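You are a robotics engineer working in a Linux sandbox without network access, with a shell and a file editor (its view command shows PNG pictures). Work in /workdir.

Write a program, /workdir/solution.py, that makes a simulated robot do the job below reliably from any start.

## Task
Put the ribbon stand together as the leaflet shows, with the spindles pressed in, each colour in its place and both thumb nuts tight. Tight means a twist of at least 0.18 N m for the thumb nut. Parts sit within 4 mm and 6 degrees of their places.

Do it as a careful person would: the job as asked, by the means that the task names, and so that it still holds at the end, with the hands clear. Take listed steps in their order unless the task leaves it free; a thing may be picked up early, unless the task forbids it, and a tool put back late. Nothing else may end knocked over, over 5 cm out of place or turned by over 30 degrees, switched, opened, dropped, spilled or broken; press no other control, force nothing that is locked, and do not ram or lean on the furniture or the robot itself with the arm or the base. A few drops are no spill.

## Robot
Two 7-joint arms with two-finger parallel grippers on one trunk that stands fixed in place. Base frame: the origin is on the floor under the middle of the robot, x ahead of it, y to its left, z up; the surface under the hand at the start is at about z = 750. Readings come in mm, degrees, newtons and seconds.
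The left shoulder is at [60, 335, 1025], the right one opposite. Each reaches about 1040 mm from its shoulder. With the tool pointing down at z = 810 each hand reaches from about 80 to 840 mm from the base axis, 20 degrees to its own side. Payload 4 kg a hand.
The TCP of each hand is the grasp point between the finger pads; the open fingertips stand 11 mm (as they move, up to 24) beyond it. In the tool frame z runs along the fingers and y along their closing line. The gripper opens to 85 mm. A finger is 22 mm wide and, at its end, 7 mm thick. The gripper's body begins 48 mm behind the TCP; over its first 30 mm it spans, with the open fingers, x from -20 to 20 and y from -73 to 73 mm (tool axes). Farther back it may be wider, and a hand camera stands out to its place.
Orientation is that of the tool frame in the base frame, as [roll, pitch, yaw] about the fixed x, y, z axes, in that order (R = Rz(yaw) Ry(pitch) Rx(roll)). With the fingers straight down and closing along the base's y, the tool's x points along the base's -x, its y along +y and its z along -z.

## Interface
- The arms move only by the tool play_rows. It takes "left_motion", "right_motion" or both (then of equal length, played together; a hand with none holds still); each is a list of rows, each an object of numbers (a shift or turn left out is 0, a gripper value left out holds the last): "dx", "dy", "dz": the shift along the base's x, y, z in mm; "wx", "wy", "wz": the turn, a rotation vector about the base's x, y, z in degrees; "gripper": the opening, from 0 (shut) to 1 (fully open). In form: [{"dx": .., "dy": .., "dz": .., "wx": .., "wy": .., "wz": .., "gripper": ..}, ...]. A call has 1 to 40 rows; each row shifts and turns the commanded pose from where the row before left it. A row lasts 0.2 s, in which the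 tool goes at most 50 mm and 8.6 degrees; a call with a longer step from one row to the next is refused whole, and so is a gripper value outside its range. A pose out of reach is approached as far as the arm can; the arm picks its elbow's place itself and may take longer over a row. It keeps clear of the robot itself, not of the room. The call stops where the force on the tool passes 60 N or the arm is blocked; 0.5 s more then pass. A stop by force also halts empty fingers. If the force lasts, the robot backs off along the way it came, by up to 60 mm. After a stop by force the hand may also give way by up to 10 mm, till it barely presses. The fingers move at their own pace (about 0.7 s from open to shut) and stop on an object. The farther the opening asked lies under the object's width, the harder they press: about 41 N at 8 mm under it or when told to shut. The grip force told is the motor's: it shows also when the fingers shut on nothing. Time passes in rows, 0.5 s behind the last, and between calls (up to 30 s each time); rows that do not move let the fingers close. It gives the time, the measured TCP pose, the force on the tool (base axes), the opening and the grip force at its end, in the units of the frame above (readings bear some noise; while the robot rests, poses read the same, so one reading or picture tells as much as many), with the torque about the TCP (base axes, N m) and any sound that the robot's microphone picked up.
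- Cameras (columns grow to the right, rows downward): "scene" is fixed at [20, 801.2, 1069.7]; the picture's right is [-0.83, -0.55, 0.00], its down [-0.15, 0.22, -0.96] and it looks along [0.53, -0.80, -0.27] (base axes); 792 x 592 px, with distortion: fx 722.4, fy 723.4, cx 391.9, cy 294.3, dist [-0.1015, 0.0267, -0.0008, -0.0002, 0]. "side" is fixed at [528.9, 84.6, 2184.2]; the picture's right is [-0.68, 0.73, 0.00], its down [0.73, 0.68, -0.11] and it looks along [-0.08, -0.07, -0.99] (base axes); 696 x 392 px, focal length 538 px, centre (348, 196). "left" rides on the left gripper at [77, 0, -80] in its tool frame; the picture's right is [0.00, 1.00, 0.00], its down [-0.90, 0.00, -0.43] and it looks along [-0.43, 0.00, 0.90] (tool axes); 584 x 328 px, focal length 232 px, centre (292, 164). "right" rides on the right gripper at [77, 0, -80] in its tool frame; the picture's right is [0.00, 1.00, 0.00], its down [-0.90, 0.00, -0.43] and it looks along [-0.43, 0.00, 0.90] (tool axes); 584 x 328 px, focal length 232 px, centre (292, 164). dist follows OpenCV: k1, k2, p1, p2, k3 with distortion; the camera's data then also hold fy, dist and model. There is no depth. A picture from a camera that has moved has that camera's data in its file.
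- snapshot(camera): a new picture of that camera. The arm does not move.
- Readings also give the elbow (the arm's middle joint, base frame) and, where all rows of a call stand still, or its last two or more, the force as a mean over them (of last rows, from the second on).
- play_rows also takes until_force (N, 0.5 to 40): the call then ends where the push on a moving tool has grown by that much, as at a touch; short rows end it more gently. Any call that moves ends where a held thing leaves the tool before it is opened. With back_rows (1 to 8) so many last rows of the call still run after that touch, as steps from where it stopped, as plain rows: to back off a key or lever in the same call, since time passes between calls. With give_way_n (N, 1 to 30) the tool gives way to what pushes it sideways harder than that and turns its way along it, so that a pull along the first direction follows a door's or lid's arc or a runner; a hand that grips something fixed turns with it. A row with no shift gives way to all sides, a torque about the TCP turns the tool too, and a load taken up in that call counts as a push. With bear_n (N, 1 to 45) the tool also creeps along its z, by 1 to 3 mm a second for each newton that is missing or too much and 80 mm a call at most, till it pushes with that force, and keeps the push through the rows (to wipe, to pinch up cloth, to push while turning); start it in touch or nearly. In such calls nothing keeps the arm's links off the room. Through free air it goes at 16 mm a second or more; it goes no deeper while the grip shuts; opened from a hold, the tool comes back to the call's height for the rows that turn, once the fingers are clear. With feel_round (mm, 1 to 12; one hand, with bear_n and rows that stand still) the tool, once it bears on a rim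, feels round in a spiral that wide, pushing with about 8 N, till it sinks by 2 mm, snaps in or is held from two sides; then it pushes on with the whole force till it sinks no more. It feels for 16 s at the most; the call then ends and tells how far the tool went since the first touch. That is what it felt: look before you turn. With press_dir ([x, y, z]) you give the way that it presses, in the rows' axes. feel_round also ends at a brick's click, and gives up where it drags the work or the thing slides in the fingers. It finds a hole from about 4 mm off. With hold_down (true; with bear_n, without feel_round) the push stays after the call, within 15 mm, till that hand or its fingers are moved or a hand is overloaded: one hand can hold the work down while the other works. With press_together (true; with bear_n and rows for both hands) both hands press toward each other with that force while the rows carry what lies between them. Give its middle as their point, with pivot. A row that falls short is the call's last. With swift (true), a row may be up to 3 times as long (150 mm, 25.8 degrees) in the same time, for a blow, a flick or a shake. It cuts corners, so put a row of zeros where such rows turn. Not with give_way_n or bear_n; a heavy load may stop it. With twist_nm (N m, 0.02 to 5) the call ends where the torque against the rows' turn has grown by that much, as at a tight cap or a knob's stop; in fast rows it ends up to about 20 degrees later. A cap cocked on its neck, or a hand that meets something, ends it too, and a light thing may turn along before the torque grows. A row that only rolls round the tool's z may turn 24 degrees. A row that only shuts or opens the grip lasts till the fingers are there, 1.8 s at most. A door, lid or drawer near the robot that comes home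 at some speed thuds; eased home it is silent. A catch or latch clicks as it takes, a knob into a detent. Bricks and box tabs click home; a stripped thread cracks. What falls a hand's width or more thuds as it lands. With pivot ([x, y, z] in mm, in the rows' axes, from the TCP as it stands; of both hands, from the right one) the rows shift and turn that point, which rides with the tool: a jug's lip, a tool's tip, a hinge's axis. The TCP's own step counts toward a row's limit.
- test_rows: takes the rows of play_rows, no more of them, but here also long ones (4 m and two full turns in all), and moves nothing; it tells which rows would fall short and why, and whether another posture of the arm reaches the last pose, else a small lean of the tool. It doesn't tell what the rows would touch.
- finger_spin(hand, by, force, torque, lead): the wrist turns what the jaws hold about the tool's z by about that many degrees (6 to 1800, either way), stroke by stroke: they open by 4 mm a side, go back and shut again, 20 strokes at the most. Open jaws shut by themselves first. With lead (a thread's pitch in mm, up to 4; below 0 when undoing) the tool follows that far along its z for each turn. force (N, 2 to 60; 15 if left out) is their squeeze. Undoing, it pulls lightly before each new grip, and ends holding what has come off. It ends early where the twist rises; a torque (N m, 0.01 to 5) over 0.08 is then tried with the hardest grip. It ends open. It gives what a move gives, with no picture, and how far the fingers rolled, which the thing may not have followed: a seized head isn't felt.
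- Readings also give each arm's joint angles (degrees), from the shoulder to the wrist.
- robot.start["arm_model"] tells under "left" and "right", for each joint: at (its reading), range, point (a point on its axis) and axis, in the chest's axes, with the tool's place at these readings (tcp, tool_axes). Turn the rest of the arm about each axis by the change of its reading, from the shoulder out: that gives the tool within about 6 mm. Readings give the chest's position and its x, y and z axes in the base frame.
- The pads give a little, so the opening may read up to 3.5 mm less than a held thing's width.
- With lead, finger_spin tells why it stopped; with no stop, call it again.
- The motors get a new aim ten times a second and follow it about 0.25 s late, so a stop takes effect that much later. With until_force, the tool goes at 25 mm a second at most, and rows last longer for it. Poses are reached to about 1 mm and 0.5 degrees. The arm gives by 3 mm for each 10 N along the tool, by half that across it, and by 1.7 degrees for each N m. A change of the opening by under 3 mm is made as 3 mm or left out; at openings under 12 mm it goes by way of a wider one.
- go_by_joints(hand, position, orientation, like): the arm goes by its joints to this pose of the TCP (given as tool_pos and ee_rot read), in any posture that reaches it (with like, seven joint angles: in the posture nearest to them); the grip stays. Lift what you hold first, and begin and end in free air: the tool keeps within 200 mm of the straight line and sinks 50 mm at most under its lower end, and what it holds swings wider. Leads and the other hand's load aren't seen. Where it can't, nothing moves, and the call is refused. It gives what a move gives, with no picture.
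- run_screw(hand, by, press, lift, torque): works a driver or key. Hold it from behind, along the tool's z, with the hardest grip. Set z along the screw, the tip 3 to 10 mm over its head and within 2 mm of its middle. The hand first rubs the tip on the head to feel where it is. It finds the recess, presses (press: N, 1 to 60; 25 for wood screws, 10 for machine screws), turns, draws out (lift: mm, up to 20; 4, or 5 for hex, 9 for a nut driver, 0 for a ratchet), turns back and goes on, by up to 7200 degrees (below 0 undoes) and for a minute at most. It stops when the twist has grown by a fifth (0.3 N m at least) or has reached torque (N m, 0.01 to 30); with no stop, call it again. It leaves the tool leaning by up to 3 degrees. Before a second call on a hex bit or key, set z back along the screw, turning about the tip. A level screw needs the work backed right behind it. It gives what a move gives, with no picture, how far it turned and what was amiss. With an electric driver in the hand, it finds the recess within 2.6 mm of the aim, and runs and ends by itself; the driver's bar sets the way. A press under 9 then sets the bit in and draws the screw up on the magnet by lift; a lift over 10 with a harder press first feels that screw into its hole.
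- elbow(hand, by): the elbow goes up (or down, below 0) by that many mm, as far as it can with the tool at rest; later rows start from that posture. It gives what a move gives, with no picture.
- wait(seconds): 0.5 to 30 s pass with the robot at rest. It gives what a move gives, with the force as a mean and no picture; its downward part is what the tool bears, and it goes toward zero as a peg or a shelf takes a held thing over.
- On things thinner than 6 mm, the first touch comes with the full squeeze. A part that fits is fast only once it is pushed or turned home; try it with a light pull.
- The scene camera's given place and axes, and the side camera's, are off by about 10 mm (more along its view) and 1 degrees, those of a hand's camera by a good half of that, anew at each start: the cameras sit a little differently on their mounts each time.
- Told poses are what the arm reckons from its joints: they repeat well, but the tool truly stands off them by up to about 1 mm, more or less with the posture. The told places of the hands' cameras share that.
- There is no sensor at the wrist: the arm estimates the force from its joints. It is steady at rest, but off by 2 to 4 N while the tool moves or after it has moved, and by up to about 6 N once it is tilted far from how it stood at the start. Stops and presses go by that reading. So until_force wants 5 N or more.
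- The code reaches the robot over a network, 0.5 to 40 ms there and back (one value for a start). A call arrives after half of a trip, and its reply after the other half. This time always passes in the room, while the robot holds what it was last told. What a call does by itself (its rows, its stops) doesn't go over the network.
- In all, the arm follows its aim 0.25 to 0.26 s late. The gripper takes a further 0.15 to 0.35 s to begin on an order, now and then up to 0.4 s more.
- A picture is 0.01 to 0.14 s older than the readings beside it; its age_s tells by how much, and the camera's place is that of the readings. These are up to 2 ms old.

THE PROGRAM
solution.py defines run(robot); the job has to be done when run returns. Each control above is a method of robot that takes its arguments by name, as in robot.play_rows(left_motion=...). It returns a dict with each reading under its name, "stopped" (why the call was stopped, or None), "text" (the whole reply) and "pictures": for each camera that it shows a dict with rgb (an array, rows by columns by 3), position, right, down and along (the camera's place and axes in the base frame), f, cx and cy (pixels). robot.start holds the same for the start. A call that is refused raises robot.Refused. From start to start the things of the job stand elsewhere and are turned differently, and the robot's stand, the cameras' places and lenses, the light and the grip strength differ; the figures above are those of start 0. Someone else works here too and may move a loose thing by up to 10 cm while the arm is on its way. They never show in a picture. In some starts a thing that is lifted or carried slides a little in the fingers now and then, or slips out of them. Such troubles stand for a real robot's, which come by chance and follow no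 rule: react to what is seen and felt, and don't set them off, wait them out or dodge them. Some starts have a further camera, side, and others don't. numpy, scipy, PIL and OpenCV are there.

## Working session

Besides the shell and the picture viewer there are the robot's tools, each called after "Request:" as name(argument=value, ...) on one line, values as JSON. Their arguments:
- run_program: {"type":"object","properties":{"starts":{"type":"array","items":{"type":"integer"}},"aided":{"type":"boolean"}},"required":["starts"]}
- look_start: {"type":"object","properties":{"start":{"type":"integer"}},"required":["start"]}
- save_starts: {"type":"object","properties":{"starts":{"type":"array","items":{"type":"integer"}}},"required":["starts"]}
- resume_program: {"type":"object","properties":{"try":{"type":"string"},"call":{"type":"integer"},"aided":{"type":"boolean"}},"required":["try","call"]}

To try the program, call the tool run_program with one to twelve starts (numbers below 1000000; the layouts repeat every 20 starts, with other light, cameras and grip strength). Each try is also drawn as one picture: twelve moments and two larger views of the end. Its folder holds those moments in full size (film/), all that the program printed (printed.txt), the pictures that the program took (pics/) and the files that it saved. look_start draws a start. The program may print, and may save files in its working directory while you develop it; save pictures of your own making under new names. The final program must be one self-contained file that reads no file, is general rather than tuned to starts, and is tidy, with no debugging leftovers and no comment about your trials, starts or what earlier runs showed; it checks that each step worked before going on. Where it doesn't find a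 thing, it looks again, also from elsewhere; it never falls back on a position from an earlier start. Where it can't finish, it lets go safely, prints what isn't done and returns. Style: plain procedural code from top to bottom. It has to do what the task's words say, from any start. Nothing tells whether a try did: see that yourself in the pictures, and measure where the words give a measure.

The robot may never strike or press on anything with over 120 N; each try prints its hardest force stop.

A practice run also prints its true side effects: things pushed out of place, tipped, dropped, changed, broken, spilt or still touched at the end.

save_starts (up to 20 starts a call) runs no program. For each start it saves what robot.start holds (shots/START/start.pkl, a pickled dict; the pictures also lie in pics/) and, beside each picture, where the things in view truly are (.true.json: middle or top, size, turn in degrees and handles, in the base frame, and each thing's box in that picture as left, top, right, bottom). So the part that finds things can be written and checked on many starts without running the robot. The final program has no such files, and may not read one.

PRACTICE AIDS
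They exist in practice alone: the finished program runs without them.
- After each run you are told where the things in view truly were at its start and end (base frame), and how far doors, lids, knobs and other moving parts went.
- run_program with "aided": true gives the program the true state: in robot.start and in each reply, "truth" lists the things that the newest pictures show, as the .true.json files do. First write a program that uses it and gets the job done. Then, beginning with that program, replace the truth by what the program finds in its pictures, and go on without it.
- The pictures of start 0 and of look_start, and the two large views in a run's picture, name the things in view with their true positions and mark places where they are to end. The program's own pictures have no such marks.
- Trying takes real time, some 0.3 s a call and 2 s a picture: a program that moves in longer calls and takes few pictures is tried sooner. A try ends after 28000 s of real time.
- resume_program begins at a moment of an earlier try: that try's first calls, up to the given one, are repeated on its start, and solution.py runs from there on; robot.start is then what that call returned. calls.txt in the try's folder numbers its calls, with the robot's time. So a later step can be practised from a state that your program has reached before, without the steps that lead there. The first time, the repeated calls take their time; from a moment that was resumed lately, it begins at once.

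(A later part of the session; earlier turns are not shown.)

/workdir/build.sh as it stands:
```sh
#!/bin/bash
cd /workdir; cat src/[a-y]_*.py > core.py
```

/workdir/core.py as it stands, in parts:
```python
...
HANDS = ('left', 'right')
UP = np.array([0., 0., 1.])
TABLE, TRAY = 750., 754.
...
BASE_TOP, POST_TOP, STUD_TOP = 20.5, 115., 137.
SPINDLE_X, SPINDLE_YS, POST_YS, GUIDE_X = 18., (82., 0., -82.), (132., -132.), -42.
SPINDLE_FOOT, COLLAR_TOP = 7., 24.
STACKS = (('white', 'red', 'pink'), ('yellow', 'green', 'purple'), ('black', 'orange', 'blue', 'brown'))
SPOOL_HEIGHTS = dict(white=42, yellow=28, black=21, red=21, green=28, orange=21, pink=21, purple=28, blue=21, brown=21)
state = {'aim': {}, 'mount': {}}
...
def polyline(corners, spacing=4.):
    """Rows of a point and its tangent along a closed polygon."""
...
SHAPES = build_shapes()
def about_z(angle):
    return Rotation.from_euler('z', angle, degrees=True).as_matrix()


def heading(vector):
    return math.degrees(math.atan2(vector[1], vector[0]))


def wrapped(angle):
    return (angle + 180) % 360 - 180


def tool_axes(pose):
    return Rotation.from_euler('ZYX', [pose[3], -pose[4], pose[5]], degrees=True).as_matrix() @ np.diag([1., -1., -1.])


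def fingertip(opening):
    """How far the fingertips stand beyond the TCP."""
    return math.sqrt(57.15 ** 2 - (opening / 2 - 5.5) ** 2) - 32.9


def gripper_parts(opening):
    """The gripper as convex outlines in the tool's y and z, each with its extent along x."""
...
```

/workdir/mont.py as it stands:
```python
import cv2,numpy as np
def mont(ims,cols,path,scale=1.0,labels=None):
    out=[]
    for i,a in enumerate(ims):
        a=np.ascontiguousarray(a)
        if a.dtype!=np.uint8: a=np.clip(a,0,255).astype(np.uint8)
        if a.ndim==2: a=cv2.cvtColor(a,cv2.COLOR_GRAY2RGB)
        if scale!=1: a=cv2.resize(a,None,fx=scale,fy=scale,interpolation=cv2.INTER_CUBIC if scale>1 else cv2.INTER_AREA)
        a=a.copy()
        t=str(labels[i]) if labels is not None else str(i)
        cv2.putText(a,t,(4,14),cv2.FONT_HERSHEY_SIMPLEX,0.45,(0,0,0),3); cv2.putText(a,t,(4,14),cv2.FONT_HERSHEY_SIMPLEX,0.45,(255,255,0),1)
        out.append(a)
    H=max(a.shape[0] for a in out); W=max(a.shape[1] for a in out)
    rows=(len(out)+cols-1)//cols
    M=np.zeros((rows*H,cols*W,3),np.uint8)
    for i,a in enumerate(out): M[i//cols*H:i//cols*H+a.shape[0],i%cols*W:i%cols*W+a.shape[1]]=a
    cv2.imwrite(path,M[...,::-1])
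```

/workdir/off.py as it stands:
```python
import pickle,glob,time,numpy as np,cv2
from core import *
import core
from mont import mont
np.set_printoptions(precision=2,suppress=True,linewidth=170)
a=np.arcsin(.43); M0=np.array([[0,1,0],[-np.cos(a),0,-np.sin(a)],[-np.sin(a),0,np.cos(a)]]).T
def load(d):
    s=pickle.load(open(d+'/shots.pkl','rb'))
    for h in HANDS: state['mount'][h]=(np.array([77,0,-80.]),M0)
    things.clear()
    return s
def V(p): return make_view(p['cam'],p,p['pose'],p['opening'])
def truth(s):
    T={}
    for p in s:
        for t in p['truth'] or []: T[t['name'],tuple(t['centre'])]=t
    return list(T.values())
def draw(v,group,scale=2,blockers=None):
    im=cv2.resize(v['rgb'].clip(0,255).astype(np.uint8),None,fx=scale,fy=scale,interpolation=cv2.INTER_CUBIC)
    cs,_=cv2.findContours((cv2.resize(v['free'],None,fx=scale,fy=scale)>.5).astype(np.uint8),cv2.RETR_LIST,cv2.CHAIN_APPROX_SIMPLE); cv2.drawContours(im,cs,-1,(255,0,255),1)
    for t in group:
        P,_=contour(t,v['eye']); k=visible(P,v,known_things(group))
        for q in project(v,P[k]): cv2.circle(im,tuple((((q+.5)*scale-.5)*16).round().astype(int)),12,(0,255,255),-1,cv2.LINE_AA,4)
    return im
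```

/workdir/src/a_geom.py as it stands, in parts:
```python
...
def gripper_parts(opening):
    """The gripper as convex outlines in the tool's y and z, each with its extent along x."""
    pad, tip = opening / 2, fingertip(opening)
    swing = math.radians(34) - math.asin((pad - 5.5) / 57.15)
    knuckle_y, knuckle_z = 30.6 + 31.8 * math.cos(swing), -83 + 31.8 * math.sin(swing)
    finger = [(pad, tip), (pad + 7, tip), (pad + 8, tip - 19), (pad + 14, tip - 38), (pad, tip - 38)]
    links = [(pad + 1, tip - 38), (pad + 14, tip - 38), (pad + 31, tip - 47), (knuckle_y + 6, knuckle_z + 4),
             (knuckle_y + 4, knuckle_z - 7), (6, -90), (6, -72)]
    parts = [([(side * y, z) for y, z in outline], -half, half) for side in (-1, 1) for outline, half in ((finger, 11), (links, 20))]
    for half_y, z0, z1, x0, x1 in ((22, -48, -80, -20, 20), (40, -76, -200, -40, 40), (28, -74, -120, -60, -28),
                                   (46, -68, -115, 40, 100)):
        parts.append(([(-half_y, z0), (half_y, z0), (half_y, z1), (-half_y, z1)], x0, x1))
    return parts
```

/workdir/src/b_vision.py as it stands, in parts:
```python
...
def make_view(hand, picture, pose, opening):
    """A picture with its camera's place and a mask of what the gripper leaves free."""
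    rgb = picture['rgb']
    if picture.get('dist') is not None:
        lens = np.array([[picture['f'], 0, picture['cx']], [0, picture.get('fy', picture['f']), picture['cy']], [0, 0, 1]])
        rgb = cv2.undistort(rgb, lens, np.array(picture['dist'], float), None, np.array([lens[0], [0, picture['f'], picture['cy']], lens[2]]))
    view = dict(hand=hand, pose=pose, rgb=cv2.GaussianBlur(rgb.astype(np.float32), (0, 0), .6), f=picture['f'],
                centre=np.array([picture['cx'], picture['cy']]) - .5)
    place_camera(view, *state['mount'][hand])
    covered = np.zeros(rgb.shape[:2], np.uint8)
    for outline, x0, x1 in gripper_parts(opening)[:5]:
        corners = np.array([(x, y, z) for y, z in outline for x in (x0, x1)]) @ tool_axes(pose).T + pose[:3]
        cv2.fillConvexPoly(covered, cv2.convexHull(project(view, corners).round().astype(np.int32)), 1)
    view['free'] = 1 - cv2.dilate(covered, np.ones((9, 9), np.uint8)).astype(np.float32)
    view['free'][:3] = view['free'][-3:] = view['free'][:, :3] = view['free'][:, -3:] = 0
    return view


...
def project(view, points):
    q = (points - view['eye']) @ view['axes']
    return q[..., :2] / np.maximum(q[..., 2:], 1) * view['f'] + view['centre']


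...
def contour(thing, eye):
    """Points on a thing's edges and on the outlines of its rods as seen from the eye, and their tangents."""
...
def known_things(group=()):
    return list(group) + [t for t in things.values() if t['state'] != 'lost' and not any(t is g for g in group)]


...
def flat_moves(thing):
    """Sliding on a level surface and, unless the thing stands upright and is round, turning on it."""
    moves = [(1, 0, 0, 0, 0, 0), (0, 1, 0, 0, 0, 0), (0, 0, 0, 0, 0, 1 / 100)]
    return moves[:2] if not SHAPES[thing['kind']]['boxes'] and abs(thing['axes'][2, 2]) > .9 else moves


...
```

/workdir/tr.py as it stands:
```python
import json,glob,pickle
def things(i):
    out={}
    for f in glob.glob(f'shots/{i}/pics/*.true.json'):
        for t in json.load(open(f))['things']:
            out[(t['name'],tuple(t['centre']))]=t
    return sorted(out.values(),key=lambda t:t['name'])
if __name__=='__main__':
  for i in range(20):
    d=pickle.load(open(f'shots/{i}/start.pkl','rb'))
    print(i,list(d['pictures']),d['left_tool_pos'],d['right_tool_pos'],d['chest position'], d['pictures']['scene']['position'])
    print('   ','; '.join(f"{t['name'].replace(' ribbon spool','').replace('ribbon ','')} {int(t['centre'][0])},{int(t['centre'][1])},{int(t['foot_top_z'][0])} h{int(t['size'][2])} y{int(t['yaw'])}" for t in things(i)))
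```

```bash
cd /workdir && cat > src/d_move.py <<'E'


# ---------------------------------------------------------------- moving

SHOULDERS = dict(left=np.array([60., 335., 1025.]), right=np.array([60., -335., 1025.]))
CLEAR = TABLE + STUD_TOP + 12


def pose_of(position, axes, near_yaw):
    yaw, pitch, roll = Rotation.from_matrix(axes @ np.diag([1., -1., -1.])).as_euler('ZYX', degrees=True)
    return np.r_[position, near_yaw + wrapped(yaw - near_yaw), -pitch, roll]


def measured(hand):
    axes = Rotation.from_euler('xyz', state['reading'][hand + '_ee_rot'], degrees=True).as_matrix()
    return pose_of(state['reading'][hand + '_tool_pos'], axes, state['aim'][hand][3])


def opening(hand):
    return state['reading'][hand + '_opening']


def azimuth(hand, point):
    return heading(point[:3] - SHOULDERS[hand])


def wrist(hand, pose):
    """Where the wrist is, from the shoulder."""
    return pose[:3] - 309.5 * tool_axes(pose)[:, 2] - SHOULDERS[hand]


def reaches(hand, pose):
    return 270 < np.linalg.norm(wrist(hand, pose)) < 720 and abs(pose[3] - azimuth(hand, pose)) < 125


def within_reach(hand, pose):
    """The pose, shifted level toward or away from the shoulder as far as the arm needs."""
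    x, y, z = wrist(hand, pose)
    distance = np.clip(math.hypot(x, y), math.sqrt(max(0, 290 ** 2 - z ** 2)), math.sqrt(705 ** 2 - z ** 2))
    return pose + np.array([x, y, 0, 0, 0, 0]) * (distance / math.hypot(x, y) - 1)


def raised(pose, by):
    return pose + [0, 0, by, 0, 0, 0]


def at_least(pose, z):
    return raised(pose, max(0, z - pose[2]))


def play(hand, rows, **options):
    """Plays rows with one hand and keeps track of what it holds. Returns why it was stopped, if it was."""
    for i in range(0, len(rows), 40):
        state['reading'] = state['robot'].play_rows(**{hand + '_motion': rows[i:i + 40]}, **options)
        if state['reading']['stopped']:
            break
    for thing in things.values():
        if thing['state'] == 'held':
            pose, (offset, axes) = measured(hand), thing['grip']
            thing['at'], thing['axes'] = pose[:3] + tool_axes(pose) @ offset, tool_axes(pose) @ axes
    return state['reading']['stopped']


def move(hand, poses, step=40, width=None, rest=1, **options):
    """Moves along straight lines through the poses, resting at each. Returns whether the hand got there."""
    rows, last = [], state['aim'][hand]
    for pose in poses:
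        count = math.ceil(max(np.linalg.norm((pose - last)[:3]) / step, np.linalg.norm((pose - last)[3:]) / 8))
        path = np.linspace(last, pose, count + 1)
        for a, b in zip(path, path[1:]):
            turn = Rotation.from_matrix(tool_axes(b) @ tool_axes(a).T).as_rotvec(degrees=True)
            rows.append(dict(zip(('dx', 'dy', 'dz', 'wx', 'wy', 'wz'), np.r_[(b - a)[:3], turn].tolist())))
        rows, last = rows + [{} for _ in range(rest if count else 0)], pose
    rows = rows or [{}]
    if width is not None:
        rows[0]['gripper'] = width / 85
    stopped = play(hand, rows, **options)
    state['aim'][hand] = last
    error = measured(hand) - last
    arrived = not stopped and np.abs(error).max() < 3.5
    state['aim'][hand] = last + error * (.4 if arrived else 1)
    return arrived


def set_fingers(hand, width):
    play(hand, [{'gripper': width / 85}])


def bear(hand, force, **options):
    """Presses straight down with a force. Returns whether something snapped in."""
    play(hand, [{} for _ in range(10)], bear_n=force, press_dir=[0, 0, -1], **options)
    state['aim'][hand] = measured(hand)
    return 'snap' in str(state['reading'].get('heard'))


def travel(hand, goal, width=None):
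    """Goes to a pose by way of a height at which the hand and its load clear everything. The other hand makes room."""
    if state['working'] not in (None, hand):
        park(state['working'])
    state['working'] = hand
    aim = state['aim'][hand]
    loads = [contour(t, t['at'] + UP)[0][:, 2].min() for t in things.values() if t['state'] == 'held']
    loads += [t['at'][2] for t in things.values() if t['state'] == 'held']
    height = CLEAR + max([28] + [aim[2] - z for z in loads])
    if aim[2] < height - 3:
        move(hand, [at_least(aim, height)], step=25)
    start, end = state['aim'][hand], at_least(goal, height)
    middle = within_reach(hand, (start + end) / 2)
    detour = [middle] if np.linalg.norm(middle - (start + end) / 2) > 25 else []
    return move(hand, detour + [end, goal], width=width, rest=2) or move(hand, [end, goal], rest=2)


def park(hand):
    """Lifts a hand to its own side of the table."""
    side = 1 if hand == 'left' else -1
    middle = things['stand']['at'][1] if 'at' in things['stand'] else 60
    travel(hand, within_reach(hand, np.array([470, middle + side * 370, 1000, 0, 0, 0])))
    state['working'] = None


def look(hand):
    picture = state['robot'].snapshot(camera=hand)['pictures'][hand]
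    return make_view(hand, picture, measured(hand), opening(hand))


def viewpoint(hand, point, height, yaw, lean):
    """The pose at this height from which the camera sees the point just ahead of the fingers."""
    pose = np.array([0, 0, height, yaw, lean, 0.])
    offset, axes = state['mount'][hand]
    eye, ray = tool_axes(pose) @ offset, tool_axes(pose) @ axes @ [0, -.14, 1]
    pose[:2] = (point - eye - ray * (point[2] - height - eye[2]) / ray[2])[:2]
    return within_reach(hand, pose)


def look_round(hand, point, angles, height=940):
    """Pictures of a point from several sides, given as pairs of yaw and lean."""
    views = []
    for yaw, lean in angles:
        travel(hand, viewpoint(hand, point, height, yaw, lean), width=85)
        views.append(look(hand))
    return views
E
cat > src/e_plan.py <<'E'


# ---------------------------------------------------------------- choosing a grip

# Each kind's width, the height at which it is gripped, how far that lies from the fingertips and how far off its middle.
GRIPS = dict(spindle=(12, 79, 12, (0,)), guide=(8, 30, 10, (-41, 41)), bar=(28, 9, 5, (0,)), nut=(26, 11.3, 6, (0,)),
             **{colour: (56, height - 5, 8, (0,)) for colour, height in SPOOL_HEIGHTS.items()})
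# The height on the stand at which each kind's foot first meets what it goes on or into.
ENTRIES = dict(spindle=BASE_TOP, guide=34, bar=STUD_TOP, nut=STUD_TOP, **dict.fromkeys(SPOOL_HEIGHTS, SPINDLE_FOOT + 119))
ROOM_TO_TAKE, ROOM_TO_LEAVE = 16, 9


def gripper_points(widths):
    """Points all over the gripper at these openings, in the tool's axes."""
    points = []
    for outline, x0, x1 in gripper_parts(widths[0])[:4] + gripper_parts(widths[1]):
        corners = np.maximum(np.array([(0, y, z) for y, z in outline], float), [0, -200, -130])
        rim = np.vstack([corners, polyline(corners, 7)[:, :3]])
        points += [rim + [x, 0, 0] for x in np.linspace(x0, x1, 2 + (x1 - x0) // 8)]
        points += [rim * scale + corners.mean(0) * (1 - scale) + [x, 0, 0] for x in (x0, x1) for scale in (.7, .4, .1)]
    return np.vstack(points)


def lifts_needed(points, obstacles, margins):
    """How far the points would have to rise to stand above the obstacles, made wider by each of the margins."""
    lifts = np.full(len(margins), -100.)
    for thing in obstacles:
        shape, (x, y, z) = SHAPES[thing['kind']], (points - thing['at']).T @ thing['axes'] if False else ((points - thing['at']) @ thing['axes']).T
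        solids = [(np.hypot(x - cx, y - cy) - radius, top) for cx, cy, radius, _, top in shape['rods']]
        solids += [(np.maximum(np.abs(x - cx) - hx, np.abs(y - cy) - hy), top) for cx, cy, hx, hy, _, top in shape['boxes']]
        for distance, top in solids:
            lifts = np.maximum(lifts, [top + 2 - z[distance < margin].min(initial=1000) for margin in margins])
    return lifts


def grip_pose(thing, offset, yaw, lean):
    """The pose in which the hand grips the thing, with the fingertips clear of what the thing stands on."""
    width, height, inset, _ = GRIPS[thing['kind']]
    height = max(height, 2.5 + inset * math.cos(math.radians(lean)) + 11 * math.sin(math.radians(lean)))
    pose = np.array([0, 0, 0, yaw, lean, 0.])
    pose[:3] = thing['at'] + about_z(yaw) @ [offset, 0, height] - tool_axes(pose)[:, 2] * (fingertip(width) - inset)
    return pose


def square_yaw(thing, yaw):
    """The yaw nearest to this one at which the fingers close squarely on the thing."""
    if len(flat_moves(thing)) == 2:
        return yaw
    return yaw + wrapped(2 * (heading(thing['axes'][:, 1]) - yaw)) / 2


def grip_options(hand, thing, offset, lean, room, drop):
    """The reachable poses, each with its cost, in which the hand can hold the thing, at most drop above where it is."""
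    width = GRIPS[thing['kind']][0]
    points = gripper_points((width, width + room))
    near = [t for t in known_things([thing])[1:] if np.linalg.norm((t['at'] - thing['at'])[:2]) < (330 if SHAPES[t['kind']]['boxes'] else 170)]
    ahead = azimuth(hand, thing['at'])
    options = []
    for yaw in sorted({round(square_yaw(thing, ahead + turn), 3) for turn in range(-120, 121, 8)}):
        pose = grip_pose(thing, offset, yaw, lean)
        high = raised(pose, CLEAR - thing['at'][2])
        if reaches(hand, pose) and reaches(hand, high):
            lifts = np.maximum(0, lifts_needed(points @ tool_axes(pose).T + pose[:3], near, (2, 5, 9)))
            if lifts[0] <= drop:
                strain = max(0, np.linalg.norm(wrist(hand, high)) - 690) / 15 + ((yaw - ahead) / 100) ** 2
                crowding = min(3, lifts[1] - lifts[0]) + min(3, lifts[2] - lifts[1]) / 2
                failures = sum(h == hand and abs(p - pose)[:3].max() < 50 and abs(p - pose)[3:].max() < 20 for h, p in thing['failures'])
                options.append((strain + crowding + lifts[0] / 10 + 3 * failures, pose, max(lifts[0], min(drop, lifts[1]))))
    return options


def seated(thing):
    """The thing as it will sit on the stand."""
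    stand = things['stand']
    return dict(thing, at=stand['at'] + stand['axes'] @ thing['seat'], axes=stand['axes'])


def choose_grip(thing):
    """The hand and the poses that best take the thing from where it is to its seat, or None if there are none."""
    drop = min(55, ENTRIES[thing['kind']] - thing['seat'][2] - 12) if thing['kind'] in SPOOL_HEIGHTS else 0
    plans = []
    for hand, offset, lean in itertools.product(HANDS, GRIPS[thing['kind']][3], (0, 12, 24, 34)):
        if plans and lean / 6 > min(plan['cost'] for plan in plans):
            continue
        takes = grip_options(hand, thing, offset, lean, ROOM_TO_TAKE, 0)
        leaves = grip_options(hand, seated(thing), offset, lean, ROOM_TO_LEAVE, drop) if takes else []
        plans += [dict(hand=hand, offset=offset, lean=lean, take=take, leave=leave, drop=lift,
                       cost=take_cost + leave_cost + lean / 6 + abs(take[3] - leave[3]) / 150)
                  for (take_cost, take, _), (leave_cost, leave, lift) in itertools.product(takes, leaves)]
    return min(plans, key=lambda plan: plan['cost'], default=None)


def choose_strokes(nut):
    """The hand, the lean and the range of yaws that best turn a nut: upright if an arm reaches it so."""
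    for lean in (0, 20, 28, 34):
        ranges = []
        for hand in HANDS:
            yaws = azimuth(hand, nut['at']) + np.arange(-75, 76, 5)
            yaws = [yaw for yaw in yaws if reaches(hand, raised(grip_pose(nut, 0, yaw, lean), 10))]
            if len(yaws) > (20 if lean < 34 else 4):
                ranges.append((np.linalg.norm(wrist(hand, grip_pose(nut, 0, np.mean(yaws), lean))), hand, max(yaws), min(yaws)))
        if ranges:
            return lean, *min(ranges)[1:]
    return None
E
python3 - <<'E'
s=open('/workdir/src/e_plan.py').read()
s=s.replace("""        shape, (x, y, z) = SHAPES[thing['kind']], (points - thing['at']).T @ thing['axes'] if False else ((points - thing['at']) @ thing['axes']).T
""","""        shape, (x, y, z) = SHAPES[thing['kind']], ((points - thing['at']) @ thing['axes']).T
""")
open('/workdir/src/e_plan.py','w').write(s)
E
./build.sh; cat > t15.py <<'E'
from off import *
import tr,sys
def parts():
    seats=[('spindle %d'%(i+1),'spindle',(SPINDLE_X,y,SPINDLE_FOOT)) for i,y in enumerate(SPINDLE_YS)]
    for level in range(4):
        for stack,y in zip(STACKS,SPINDLE_YS):
            if level<len(stack): seats.append((stack[level],stack[level],(SPINDLE_X,y,COLLAR_TOP+sum(SPOOL_HEIGHTS[c] for c in stack[:level]))))
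    return seats+[('guide','guide',(GUIDE_X,0,BASE_TOP)),('bar','bar',(SPINDLE_X,0,POST_TOP))]+[('nut %d'%(i+1),'nut',(SPINDLE_X,y,133)) for i,y in enumerate(POST_YS)]
for i in map(int,sys.argv[1:]):
    T=tr.things(i); things.clear()
    def get(n): return [t for t in T if n in t['name']]
    def mk(kind,t,z,turn=0): return dict(kind=kind,at=np.r_[t['centre'][:2],z].astype(float),axes=about_z(t['yaw']+90 if kind in('stand','bar','guide') else 0),state='loose',failures=[])
    things['stand']=mk('stand',get('base')[0],750)
    sp=sorted(get('spindle'),key=lambda t:t['centre'][1]); s0=np.array(sp[0]['centre'],float)
    d=np.array(sp[-1]['centre'])-s0; R=about_z(heading(d)-90)
    for name,kind,seat in parts():
        if kind=='spindle': t=mk(kind,sp[int(name[-1])-1],754)
        elif kind=='nut': t=mk(kind,dict(centre=s0+R@[(5,-55,0),(-35,-90,0)][int(name[-1])-1]),754)
        else: t=mk(kind,get({'bar':'top bar'}.get(kind,kind))[0],750 if kind=='bar' else 754)
        t['seat']=np.array(seat); things[name]=t
    out=[]; t0=time.time()
    for name,kind,seat in parts():
        p=choose_grip(things[name])
        out.append(f"{name[:3]}:"+('NONE' if p is None else f"{p['hand'][0]}{p['lean']}/{p['take'][3]:.0f}/{p['leave'][3]:.0f}"+(f"d{p['drop']:.0f}" if p['drop']>1 else '')+f"c{p['cost']:.0f}"))
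        things[name].update(seated(things[name]),state='placed')
        if kind=='nut':
            c=choose_strokes(things[name]); out.append('T:'+('NONE' if c is None else f'{c[1][0]}{c[0]}/{c[2]-c[3]:.0f}'))
    print(i,things['stand']['at'][:2],f"{heading(things['stand']['axes'][:,0]):.0f} {time.time()-t0:.0f}s",' '.join(out),flush=True)
E
export OMP_NUM_THREADS=1; (python3 t15.py 0 1 2 3 4 5 6 7 8 9 > v/a.txt 2>&1 &  python3 t15.py 10 11 12 13 14 15 16 17 18 19 > v/b.txt 2>&1; wait); cat v/a.txt v/b.txt
```

```text
0 [515.   0.] 0 2s spi:l0/-45/-52c0 spi:l0/-46/-43c0 spi:l0/-24/-49c0 whi:l0/-29/-52d7c1 yel:r0/7/11d21c2 bla:l0/-36/-49d28c3 red:r0/20/49c0 gre:l0/-27/-27c0 ora:r0/41/52d7c1 pin:l0/-20/-44c0 pur:r0/27/27c0 blu:r0/36/52c0 bro:l0/-41/-41c0 gui:NONE bar:r0/88/90c2 nut:l0/-11/-15c0 T:l0/150 nut:l0/71/-13c2 T:r0/150
1 [562.  48.] -74 2s spi:l0/-47/-26c1 spi:l0/-40/-39c0 spi:l0/-10/-13c0 whi:l0/-6/-10d7c1 yel:r0/21/20d21c2 bla:l0/-11/-13d28c3 red:r12/38/42c2 gre:l0/-18/-23c0 ora:r0/33/31d7c1 pin:l0/4/-2c0 pur:r0/28/28c0 blu:r0/30/31c0 bro:l0/-18/-21c0 gui:NONE bar:r0/90/16c5 nut:l12/-13/-15c2 T:l0/150 nut:l0/-26/-26c0 T:r0/150
2 [515.  50.] 0 2s spi:l0/-47/-47c0 spi:l0/-40/-39c0 spi:l0/-18/-54c0 whi:l0/-15/-55d7c1 yel:r0/21/23d21c2 bla:l0/-27/-54d28c3 red:r0/31/53c1 gre:l0/-18/-23c0 ora:r0/49/49d7c1 pin:l0/-12/-47c0 pur:r0/36/39c0 blu:r0/46/49c0 bro:l0/-34/-46c0 gui:NONE bar:r0/96/90c2 nut:l0/-13/-10c0 T:l0/150 nut:l0/-2/-9c2 T:r0/150
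3 [565.   0.] 0 2s spi:l0/-45/-50c0 spi:l0/-47/-49c0 spi:l12/-25/-31c2 whi:l0/-25/-50d7c1 yel:r0/11/9d21c2 bla:l0/-35/-55d28c4 red:r0/22/55c1 gre:l0/-24/-25c0 ora:r0/40/50d7c1 pin:l0/-22/-42c0 pur:r0/25/25c0 blu:r0/36/50c0 bro:l0/-40/-47c1 gui:NONE bar:l0/-88/-90c2 nut:l0/-19/-21c0 T:l0/150 nut:l12/1/-10c2 T:r0/150
4 [542. 127.] 91 1s spi:l0/-41/-42c0 spi:l0/45/10c0 spi:l0/3/-2c0 whi:l0/8/6d7c1 yel:r0/29/29d21c4 bla:l0/2/-2d28c3 red:r0/33/34c0 gre:l0/-6/-6c0 ora:l0/-36/-34d7c1 pin:l0/7/6c0 pur:l0/-41/-38c0 blu:l0/-38/-34c0 bro:l0/-2/-2c0 gui:NONE bar:l0/-84/1c2 nut:l0/-9/-13c0 T:l0/150 nut:l0/-5/-9c0 T:l0/150
5 [515.   0.] 0 2s spi:l0/-44/-52c0 spi:l0/-46/-43c0 spi:l0/-23/-49c0 whi:l0/-28/-52d7c1 yel:r0/11/11d21c2 bla:l0/-35/-49d28c3 red:r0/20/49c0 gre:l0/-26/-27c0 ora:r0/41/52d7c1 pin:l0/-19/-44c0 pur:r0/27/27c0 blu:r0/36/52c0 bro:l0/-40/-41c0 gui:NONE bar:r0/86/90c2 nut:l0/-19/-15c0 T:l0/150 nut:l0/56/-13c2 T:r0/150
6 [665.  50.] 0 2s spi:l0/-47/-50c2 spi:l12/30/7c2 spi:l12/-21/-31c3 whi:l0/-20/-50d7c1 yel:r34/10/8c6 bla:l12/-28/-39d28c6 red:r24/30/45c4 gre:l0/-15/-17c2 ora:r12/44/74d7c5 pin:l0/-18/-42c0 pur:l12/-39/-41c2 blu:r12/40/66c2 bro:l12/-33/-39c2 gui:NONE bar:l0/-88/-90c4 nut:l0/-12/-14c0 T:l0/150 nut:l12/0/-26c4 T:r0/150
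7 [615.   0.] 0 2s spi:l0/-44/-48c0 spi:l0/-46/-46c2 spi:l12/-25/-36c3 whi:l0/-29/-48d7c1 yel:r0/22/22d21c3 bla:l12/-35/-44d28c6 red:r12/23/44c2 gre:l0/-22/-22c1 ora:r0/40/48d7c1 pin:l0/-23/-40c0 pur:r0/23/22c1 blu:r0/35/48c0 bro:l12/-31/-36c2 gui:NONE bar:r0/89/90c3 nut:l0/-9/-12c0 T:l0/150 nut:l12/2/-31c3 T:r0/150
8 [615. 100.] 0 2s spi:l0/-42/-47c0 spi:l0/-45/-38c0 spi:l0/-15/-53c2 whi:l0/-18/-55d7c1 yel:r12/30/37d21c5 bla:l0/-21/-53d28c3 red:r24/36/42c4 gre:l0/-9/-14c0 ora:r0/50/56d7c2 pin:l0/38/41c0 pur:l0/-32/-30c0 blu:r0/48/56c1 bro:l0/-28/-45c0 gui:NONE bar:l0/-86/-90c2 nut:l0/-8/-10c0 T:l0/150 nut:l12/-3/-9c2 T:r0/150
9 [565. 100.] 0 2s spi:l0/-41/-48c0 spi:l0/-44/-40c0 spi:l0/-14/-47c0 whi:l0/-17/-48d7c1 yel:r0/26/24d21c4 bla:l0/-20/-55d28c3 red:r12/37/45c3 gre:l0/-9/-8c0 ora:r0/44/50d7c1 pin:l0/40/40c0 pur:l0/-35/-32c0 blu:r0/50/50c0 bro:l0/-27/-47c0 gui:NONE bar:l0/-90/-90c2 nut:l0/-7/-11c0 T:l0/150 nut:l0/-4/-3c2 T:r0/150
10 [615. 100.] 0 2s spi:l0/-42/-47c0 spi:l0/-45/-38c0 spi:l0/-15/-53c2 whi:l0/-18/-55d7c1 yel:r12/32/37d21c5 bla:l0/-21/-53d28c3 red:r24/36/42c4 gre:l0/-9/-14c0 ora:r0/49/56d7c2 pin:l0/38/41c0 pur:l0/-32/-30c0 blu:r0/47/56c1 bro:l0/-28/-45c0 gui:NONE bar:l0/-92/-90c2 nut:l0/-8/-10c0 T:l0/150 nut:l12/-3/-9c2 T:r0/150
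11 [678.  13.] -87 2s spi:l24/20/-26c4 spi:l12/-54/-37c3 spi:l0/-9/-9c0 whi:l24/-21/-26d4c6 yel:r12/13/12d21c5 bla:l0/-19/-17d28c3 red:r24/7/10c4 gre:l12/-22/-21c2 ora:r0/23/23d7c1 pin:l24/-7/-10c4 pur:r12/22/20c2 blu:r0/11/15c0 bro:l0/-23/-25c0 gui:NONE bar:r12/89/3c4 nut:l24/-25/-24c6 T:l34/80 nut:l0/-22/-19c0 T:r0/150
12 [665. 150.] 0 2s spi:l0/42/47c0 spi:l0/-41/-41c2 spi:l12/-12/-31c2 whi:l0/-15/-49d7c1 yel:r34/9/6c6 bla:l0/-39/-55d28c5 red:l12/-60/-65c4 gre:l0/-3/-1c0 ora:l12/-40/-39d7c4 pin:l0/41/47c0 pur:l0/-26/-25c0 blu:l12/-56/-55c2 bro:l0/-23/-47c2 gui:NONE bar:l0/-91/-90c3 nut:l0/5/3c0 T:l0/150 nut:l12/2/-3c2 T:l20/150
13 [685.  37.] -102 2s spi:l24/17/-25c4 spi:l12/31/-11c2 spi:l0/-12/-13c0 whi:l24/-24/-41d4c6 yel:r12/14/14d21c5 bla:l0/-12/-13d28c3 red:r24/6/10c4 gre:l12/-16/-19c2 ora:r0/29/26d7c1 pin:l24/-0/-1c4 pur:r12/29/30c2 blu:r0/25/26c0 bro:l0/-18/-21c0 gui:NONE bar:l12/-89/-12c4 nut:r34/39/40c6 T:r34/90 nut:l0/-17/-14c0 T:l0/150
14 [665.  50.] 0 2s spi:l0/-39/-50c2 spi:l12/30/7c2 spi:l12/-21/-31c3 whi:l0/-20/-50d7c1 yel:r34/8/8c6 bla:l12/-29/-39d28c6 red:r24/30/45c4 gre:l0/-15/-17c2 ora:r12/44/74d7c5 pin:l0/-19/-42c0 pur:l12/-39/-41c2 blu:r12/40/66c2 bro:l12/-34/-39c2 gui:NONE bar:l0/-90/-90c4 nut:l0/-4/-6c0 T:l0/150 nut:l24/0/-2c4 T:r0/150
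15 [615.   0.] 0 2s spi:l0/-44/-48c0 spi:l0/-47/-46c2 spi:l12/-25/-36c3 whi:l0/-29/-48d7c1 yel:r0/21/22d21c3 bla:l12/-34/-44d28c6 red:r12/23/44c2 gre:l0/-22/-22c1 ora:r0/39/48d7c1 pin:l0/-22/-40c0 pur:r0/22/22c1 blu:r0/35/48c0 bro:l12/-31/-36c2 gui:NONE bar:r0/81/90c3 nut:l0/-18/-20c0 T:l0/150 nut:l12/2/-31c3 T:r0/150
16 [665. 100.] 0 2s spi:l0/-42/-54c1 spi:l12/35/11c2 spi:l12/-17/-35c2 whi:l0/-19/-54d7c1 yel:r34/11/11c6 bla:l12/-22/-43d28c6 red:l24/-46/42c5 gre:l0/-9/-13c1 ora:r12/49/70d7c5 pin:l0/44/42c0 pur:l0/-37/-37c1 blu:l12/-49/-51c2 bro:l12/-28/-43c2 gui:NONE bar:l0/-90/-90c3 nut:l0/0/-1c0 T:l0/150 nut:l12/-3/-15c2 T:r20/150
17 [565. 100.] 0 2s spi:l0/-41/-48c0 spi:l0/-44/-40c0 spi:l0/-14/-47c0 whi:l0/-17/-48d7c1 yel:r0/22/24d21c4 bla:l0/-20/-55d28c3 red:r12/37/45c3 gre:l0/-9/-8c0 ora:r0/44/50d7c1 pin:l0/40/40c0 pur:l0/-35/-32c0 blu:r0/50/50c0 bro:l0/-27/-47c0 gui:NONE bar:l0/-89/-90c2 nut:l0/-7/-11c0 T:l0/150 nut:l0/-4/-3c2 T:r0/150
18 [565.   0.] 0 2s spi:l0/-44/-50c0 spi:l0/-46/-49c0 spi:l12/-24/-31c2 whi:l0/-26/-50d7c1 yel:r0/10/9d21c2 bla:l0/-35/-55d28c4 red:r0/22/55c1 gre:l0/-24/-25c0 ora:r0/40/50d7c1 pin:l0/-22/-42c0 pur:r0/24/25c0 blu:r0/35/50c0 bro:l0/-40/-47c1 gui:NONE bar:r0/87/90c2 nut:l0/-18/-21c0 T:l0/150 nut:l12/1/-10c2 T:r0/150
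19 [615. 150.] 0 2s spi:l0/-45/-50c1 spi:l0/40/14c0 spi:l0/-11/-49c0 whi:l0/48/54d7c1 yel:r34/10/8c6 bla:l0/-15/-49d28c3 red:l12/-62/-66c2 gre:l0/-10/-10c0 ora:l0/-50/-49d7c2 pin:l0/43/46c0 pur:l0/-36/-34c0 blu:l0/-50/-49c0 bro:l0/-22/-41c0 gui:NONE bar:l0/-86/-90c2 nut:l0/5/3c0 T:l0/150 nut:l0/74/3c1 T:l0/150
```

```bash
cd /workdir && python3 - <<'E'
s=open('src/a_geom.py').read()
a=s.index("    finger = [(pad, tip)"); b=s.index("    for half_y, z0, z1, x0, x1")
s=s[:a]+"""    finger = [(pad, tip), (pad + 7, tip), (pad + 8, tip - 19), (pad + 14, tip - 38), (pad, tip - 38)]
    outer = [(pad + 1, tip - 38), (pad + 14, tip - 38), (pad + 31, tip - 47), (knuckle_y + 6, knuckle_z + 4),
             (knuckle_y + 4, knuckle_z - 7), (26, -90)]
    inner = [(pad + 2, tip - 39), (pad + 14, tip - 41), (pad + 14, tip - 49), (18, -82), (6, -82), (6, -72)]
    parts = [([(side * y, z) for y, z in outline], -half, half)
             for side in (-1, 1) for outline, half in ((finger, 11), (outer, 14), (inner, 20))]
"""+s[b:]
open('src/a_geom.py','w').write(s)
s=open('src/b_vision.py').read()
s=s.replace("gripper_parts(opening)[:5]","gripper_parts(opening)[:7]")
open('src/b_vision.py','w').write(s)
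s=open('src/e_plan.py').read()
s=s.replace("gripper_parts(widths[0])[:4]","gripper_parts(widths[0])[:6]").replace("guide=(8, 30, 10, (-41, 41))","guide=(8, 34, 5, (-41, 41))")
s=s.replace("""    drop = min(55, ENTRIES[thing['kind']] - thing['seat'][2] - 12) if thing['kind'] in SPOOL_HEIGHTS else 0
""","""    drop = min(55, max(0, ENTRIES[thing['kind']] - thing['seat'][2] - 8)) if thing['kind'] != 'spindle' else 0
""")
open('src/e_plan.py','w').write(s)
E
./build.sh; cat > t16.py <<'E'
from off import *
cal=pickle.load(open('v/cal.pkl','rb'))
d='runs/011_start24'
s=load(d); state['mount'].update(cal[d])
ims=[]
for p in (s[3],s[9]):
    v=V(p); im=cv2.resize((255*(p['rgb']/255)**.5).astype(np.uint8),None,fx=3,fy=3,interpolation=cv2.INTER_CUBIC)
    for k,(outline,x0,x1) in enumerate(gripper_parts(p['opening'])[:7]):
        c=np.array([(x,y,z) for y,z in outline for x in (x0,x1)])@tool_axes(p['pose']).T+p['pose'][:3]
        cv2.polylines(im,[cv2.convexHull(((project(v,c)+.5)*3).round().astype(np.int32))],True,[(255,0,0),(0,255,0),(0,255,255)][k%3],1)
    ims.append(im[500:])
mont(ims,1,'v/m.png')
E
python3 t16.py; python3 t15.py 0 1 6 11 12 | grep -o "gui:[^ ]*"
```

```text
gui:r0/90/90d6c6
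gui:r0/90/16d6c6
gui:r0/90/90d6c6
gui:NONE
gui:NONE
```

View /workdir/v/m.png

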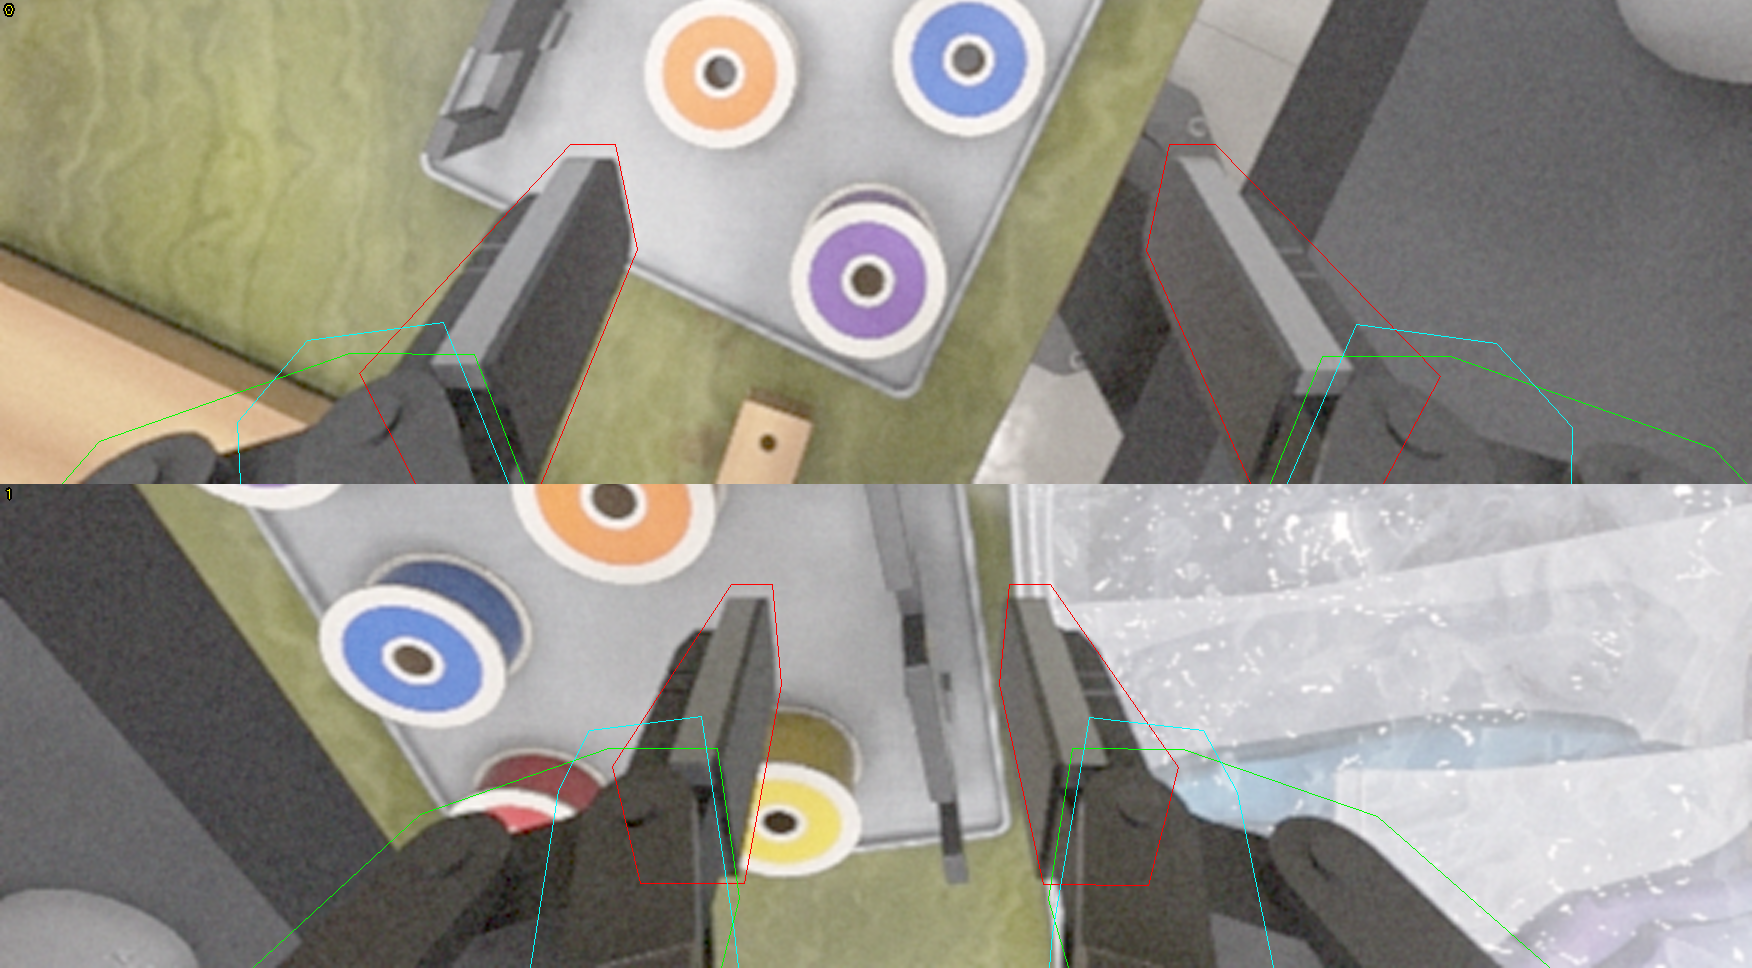

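```bash
cd /workdir && cat > t17.py <<'E'
from off import *
cal=pickle.load(open('v/cal.pkl','rb'))
ims=[];labs=[]
for d in sorted(cal):
    s=load(d); state['mount'].update(cal[d])
    for h in HANDS:
        ps=[p for p in s if p['cam']==h and p['tag'] in('survey','cal')]
        p=ps[0]; v=V(p); R=tool_axes(p['pose']); o=p['opening']; pad=o/2; tip=fingertip(o)
        rgb=np.max([q['rgb'] for q in ps],0)
        im=cv2.resize((255*(rgb/255)**.6).astype(np.uint8),None,fx=4,fy=4,interpolation=cv2.INTER_CUBIC)
        for sd in (-1,1):
            for poly in ([(11,pad+7,tip),(11,pad,tip),(-11,pad,tip),(-11,pad,tip-38)],[(11,pad,tip),(11,pad,tip-38),(11,pad+7,tip-38)]):
                c=(np.array(poly)*[1,sd,1])@R.T+p['pose'][:3]
                cv2.polylines(im,[((project(v,c)+.5)*4).round().astype(np.int32)],False,(255,0,0),1)
        ims.append(im[740:1220,520:960]); labs.append(d[-2:]+h[0]+str((cal[d][h][0]-[77,0,-80]).round(1)))
mont(ims,4,'v/m.png',1,labs)
E
python3 t17.py
```

```text
(no output)
```

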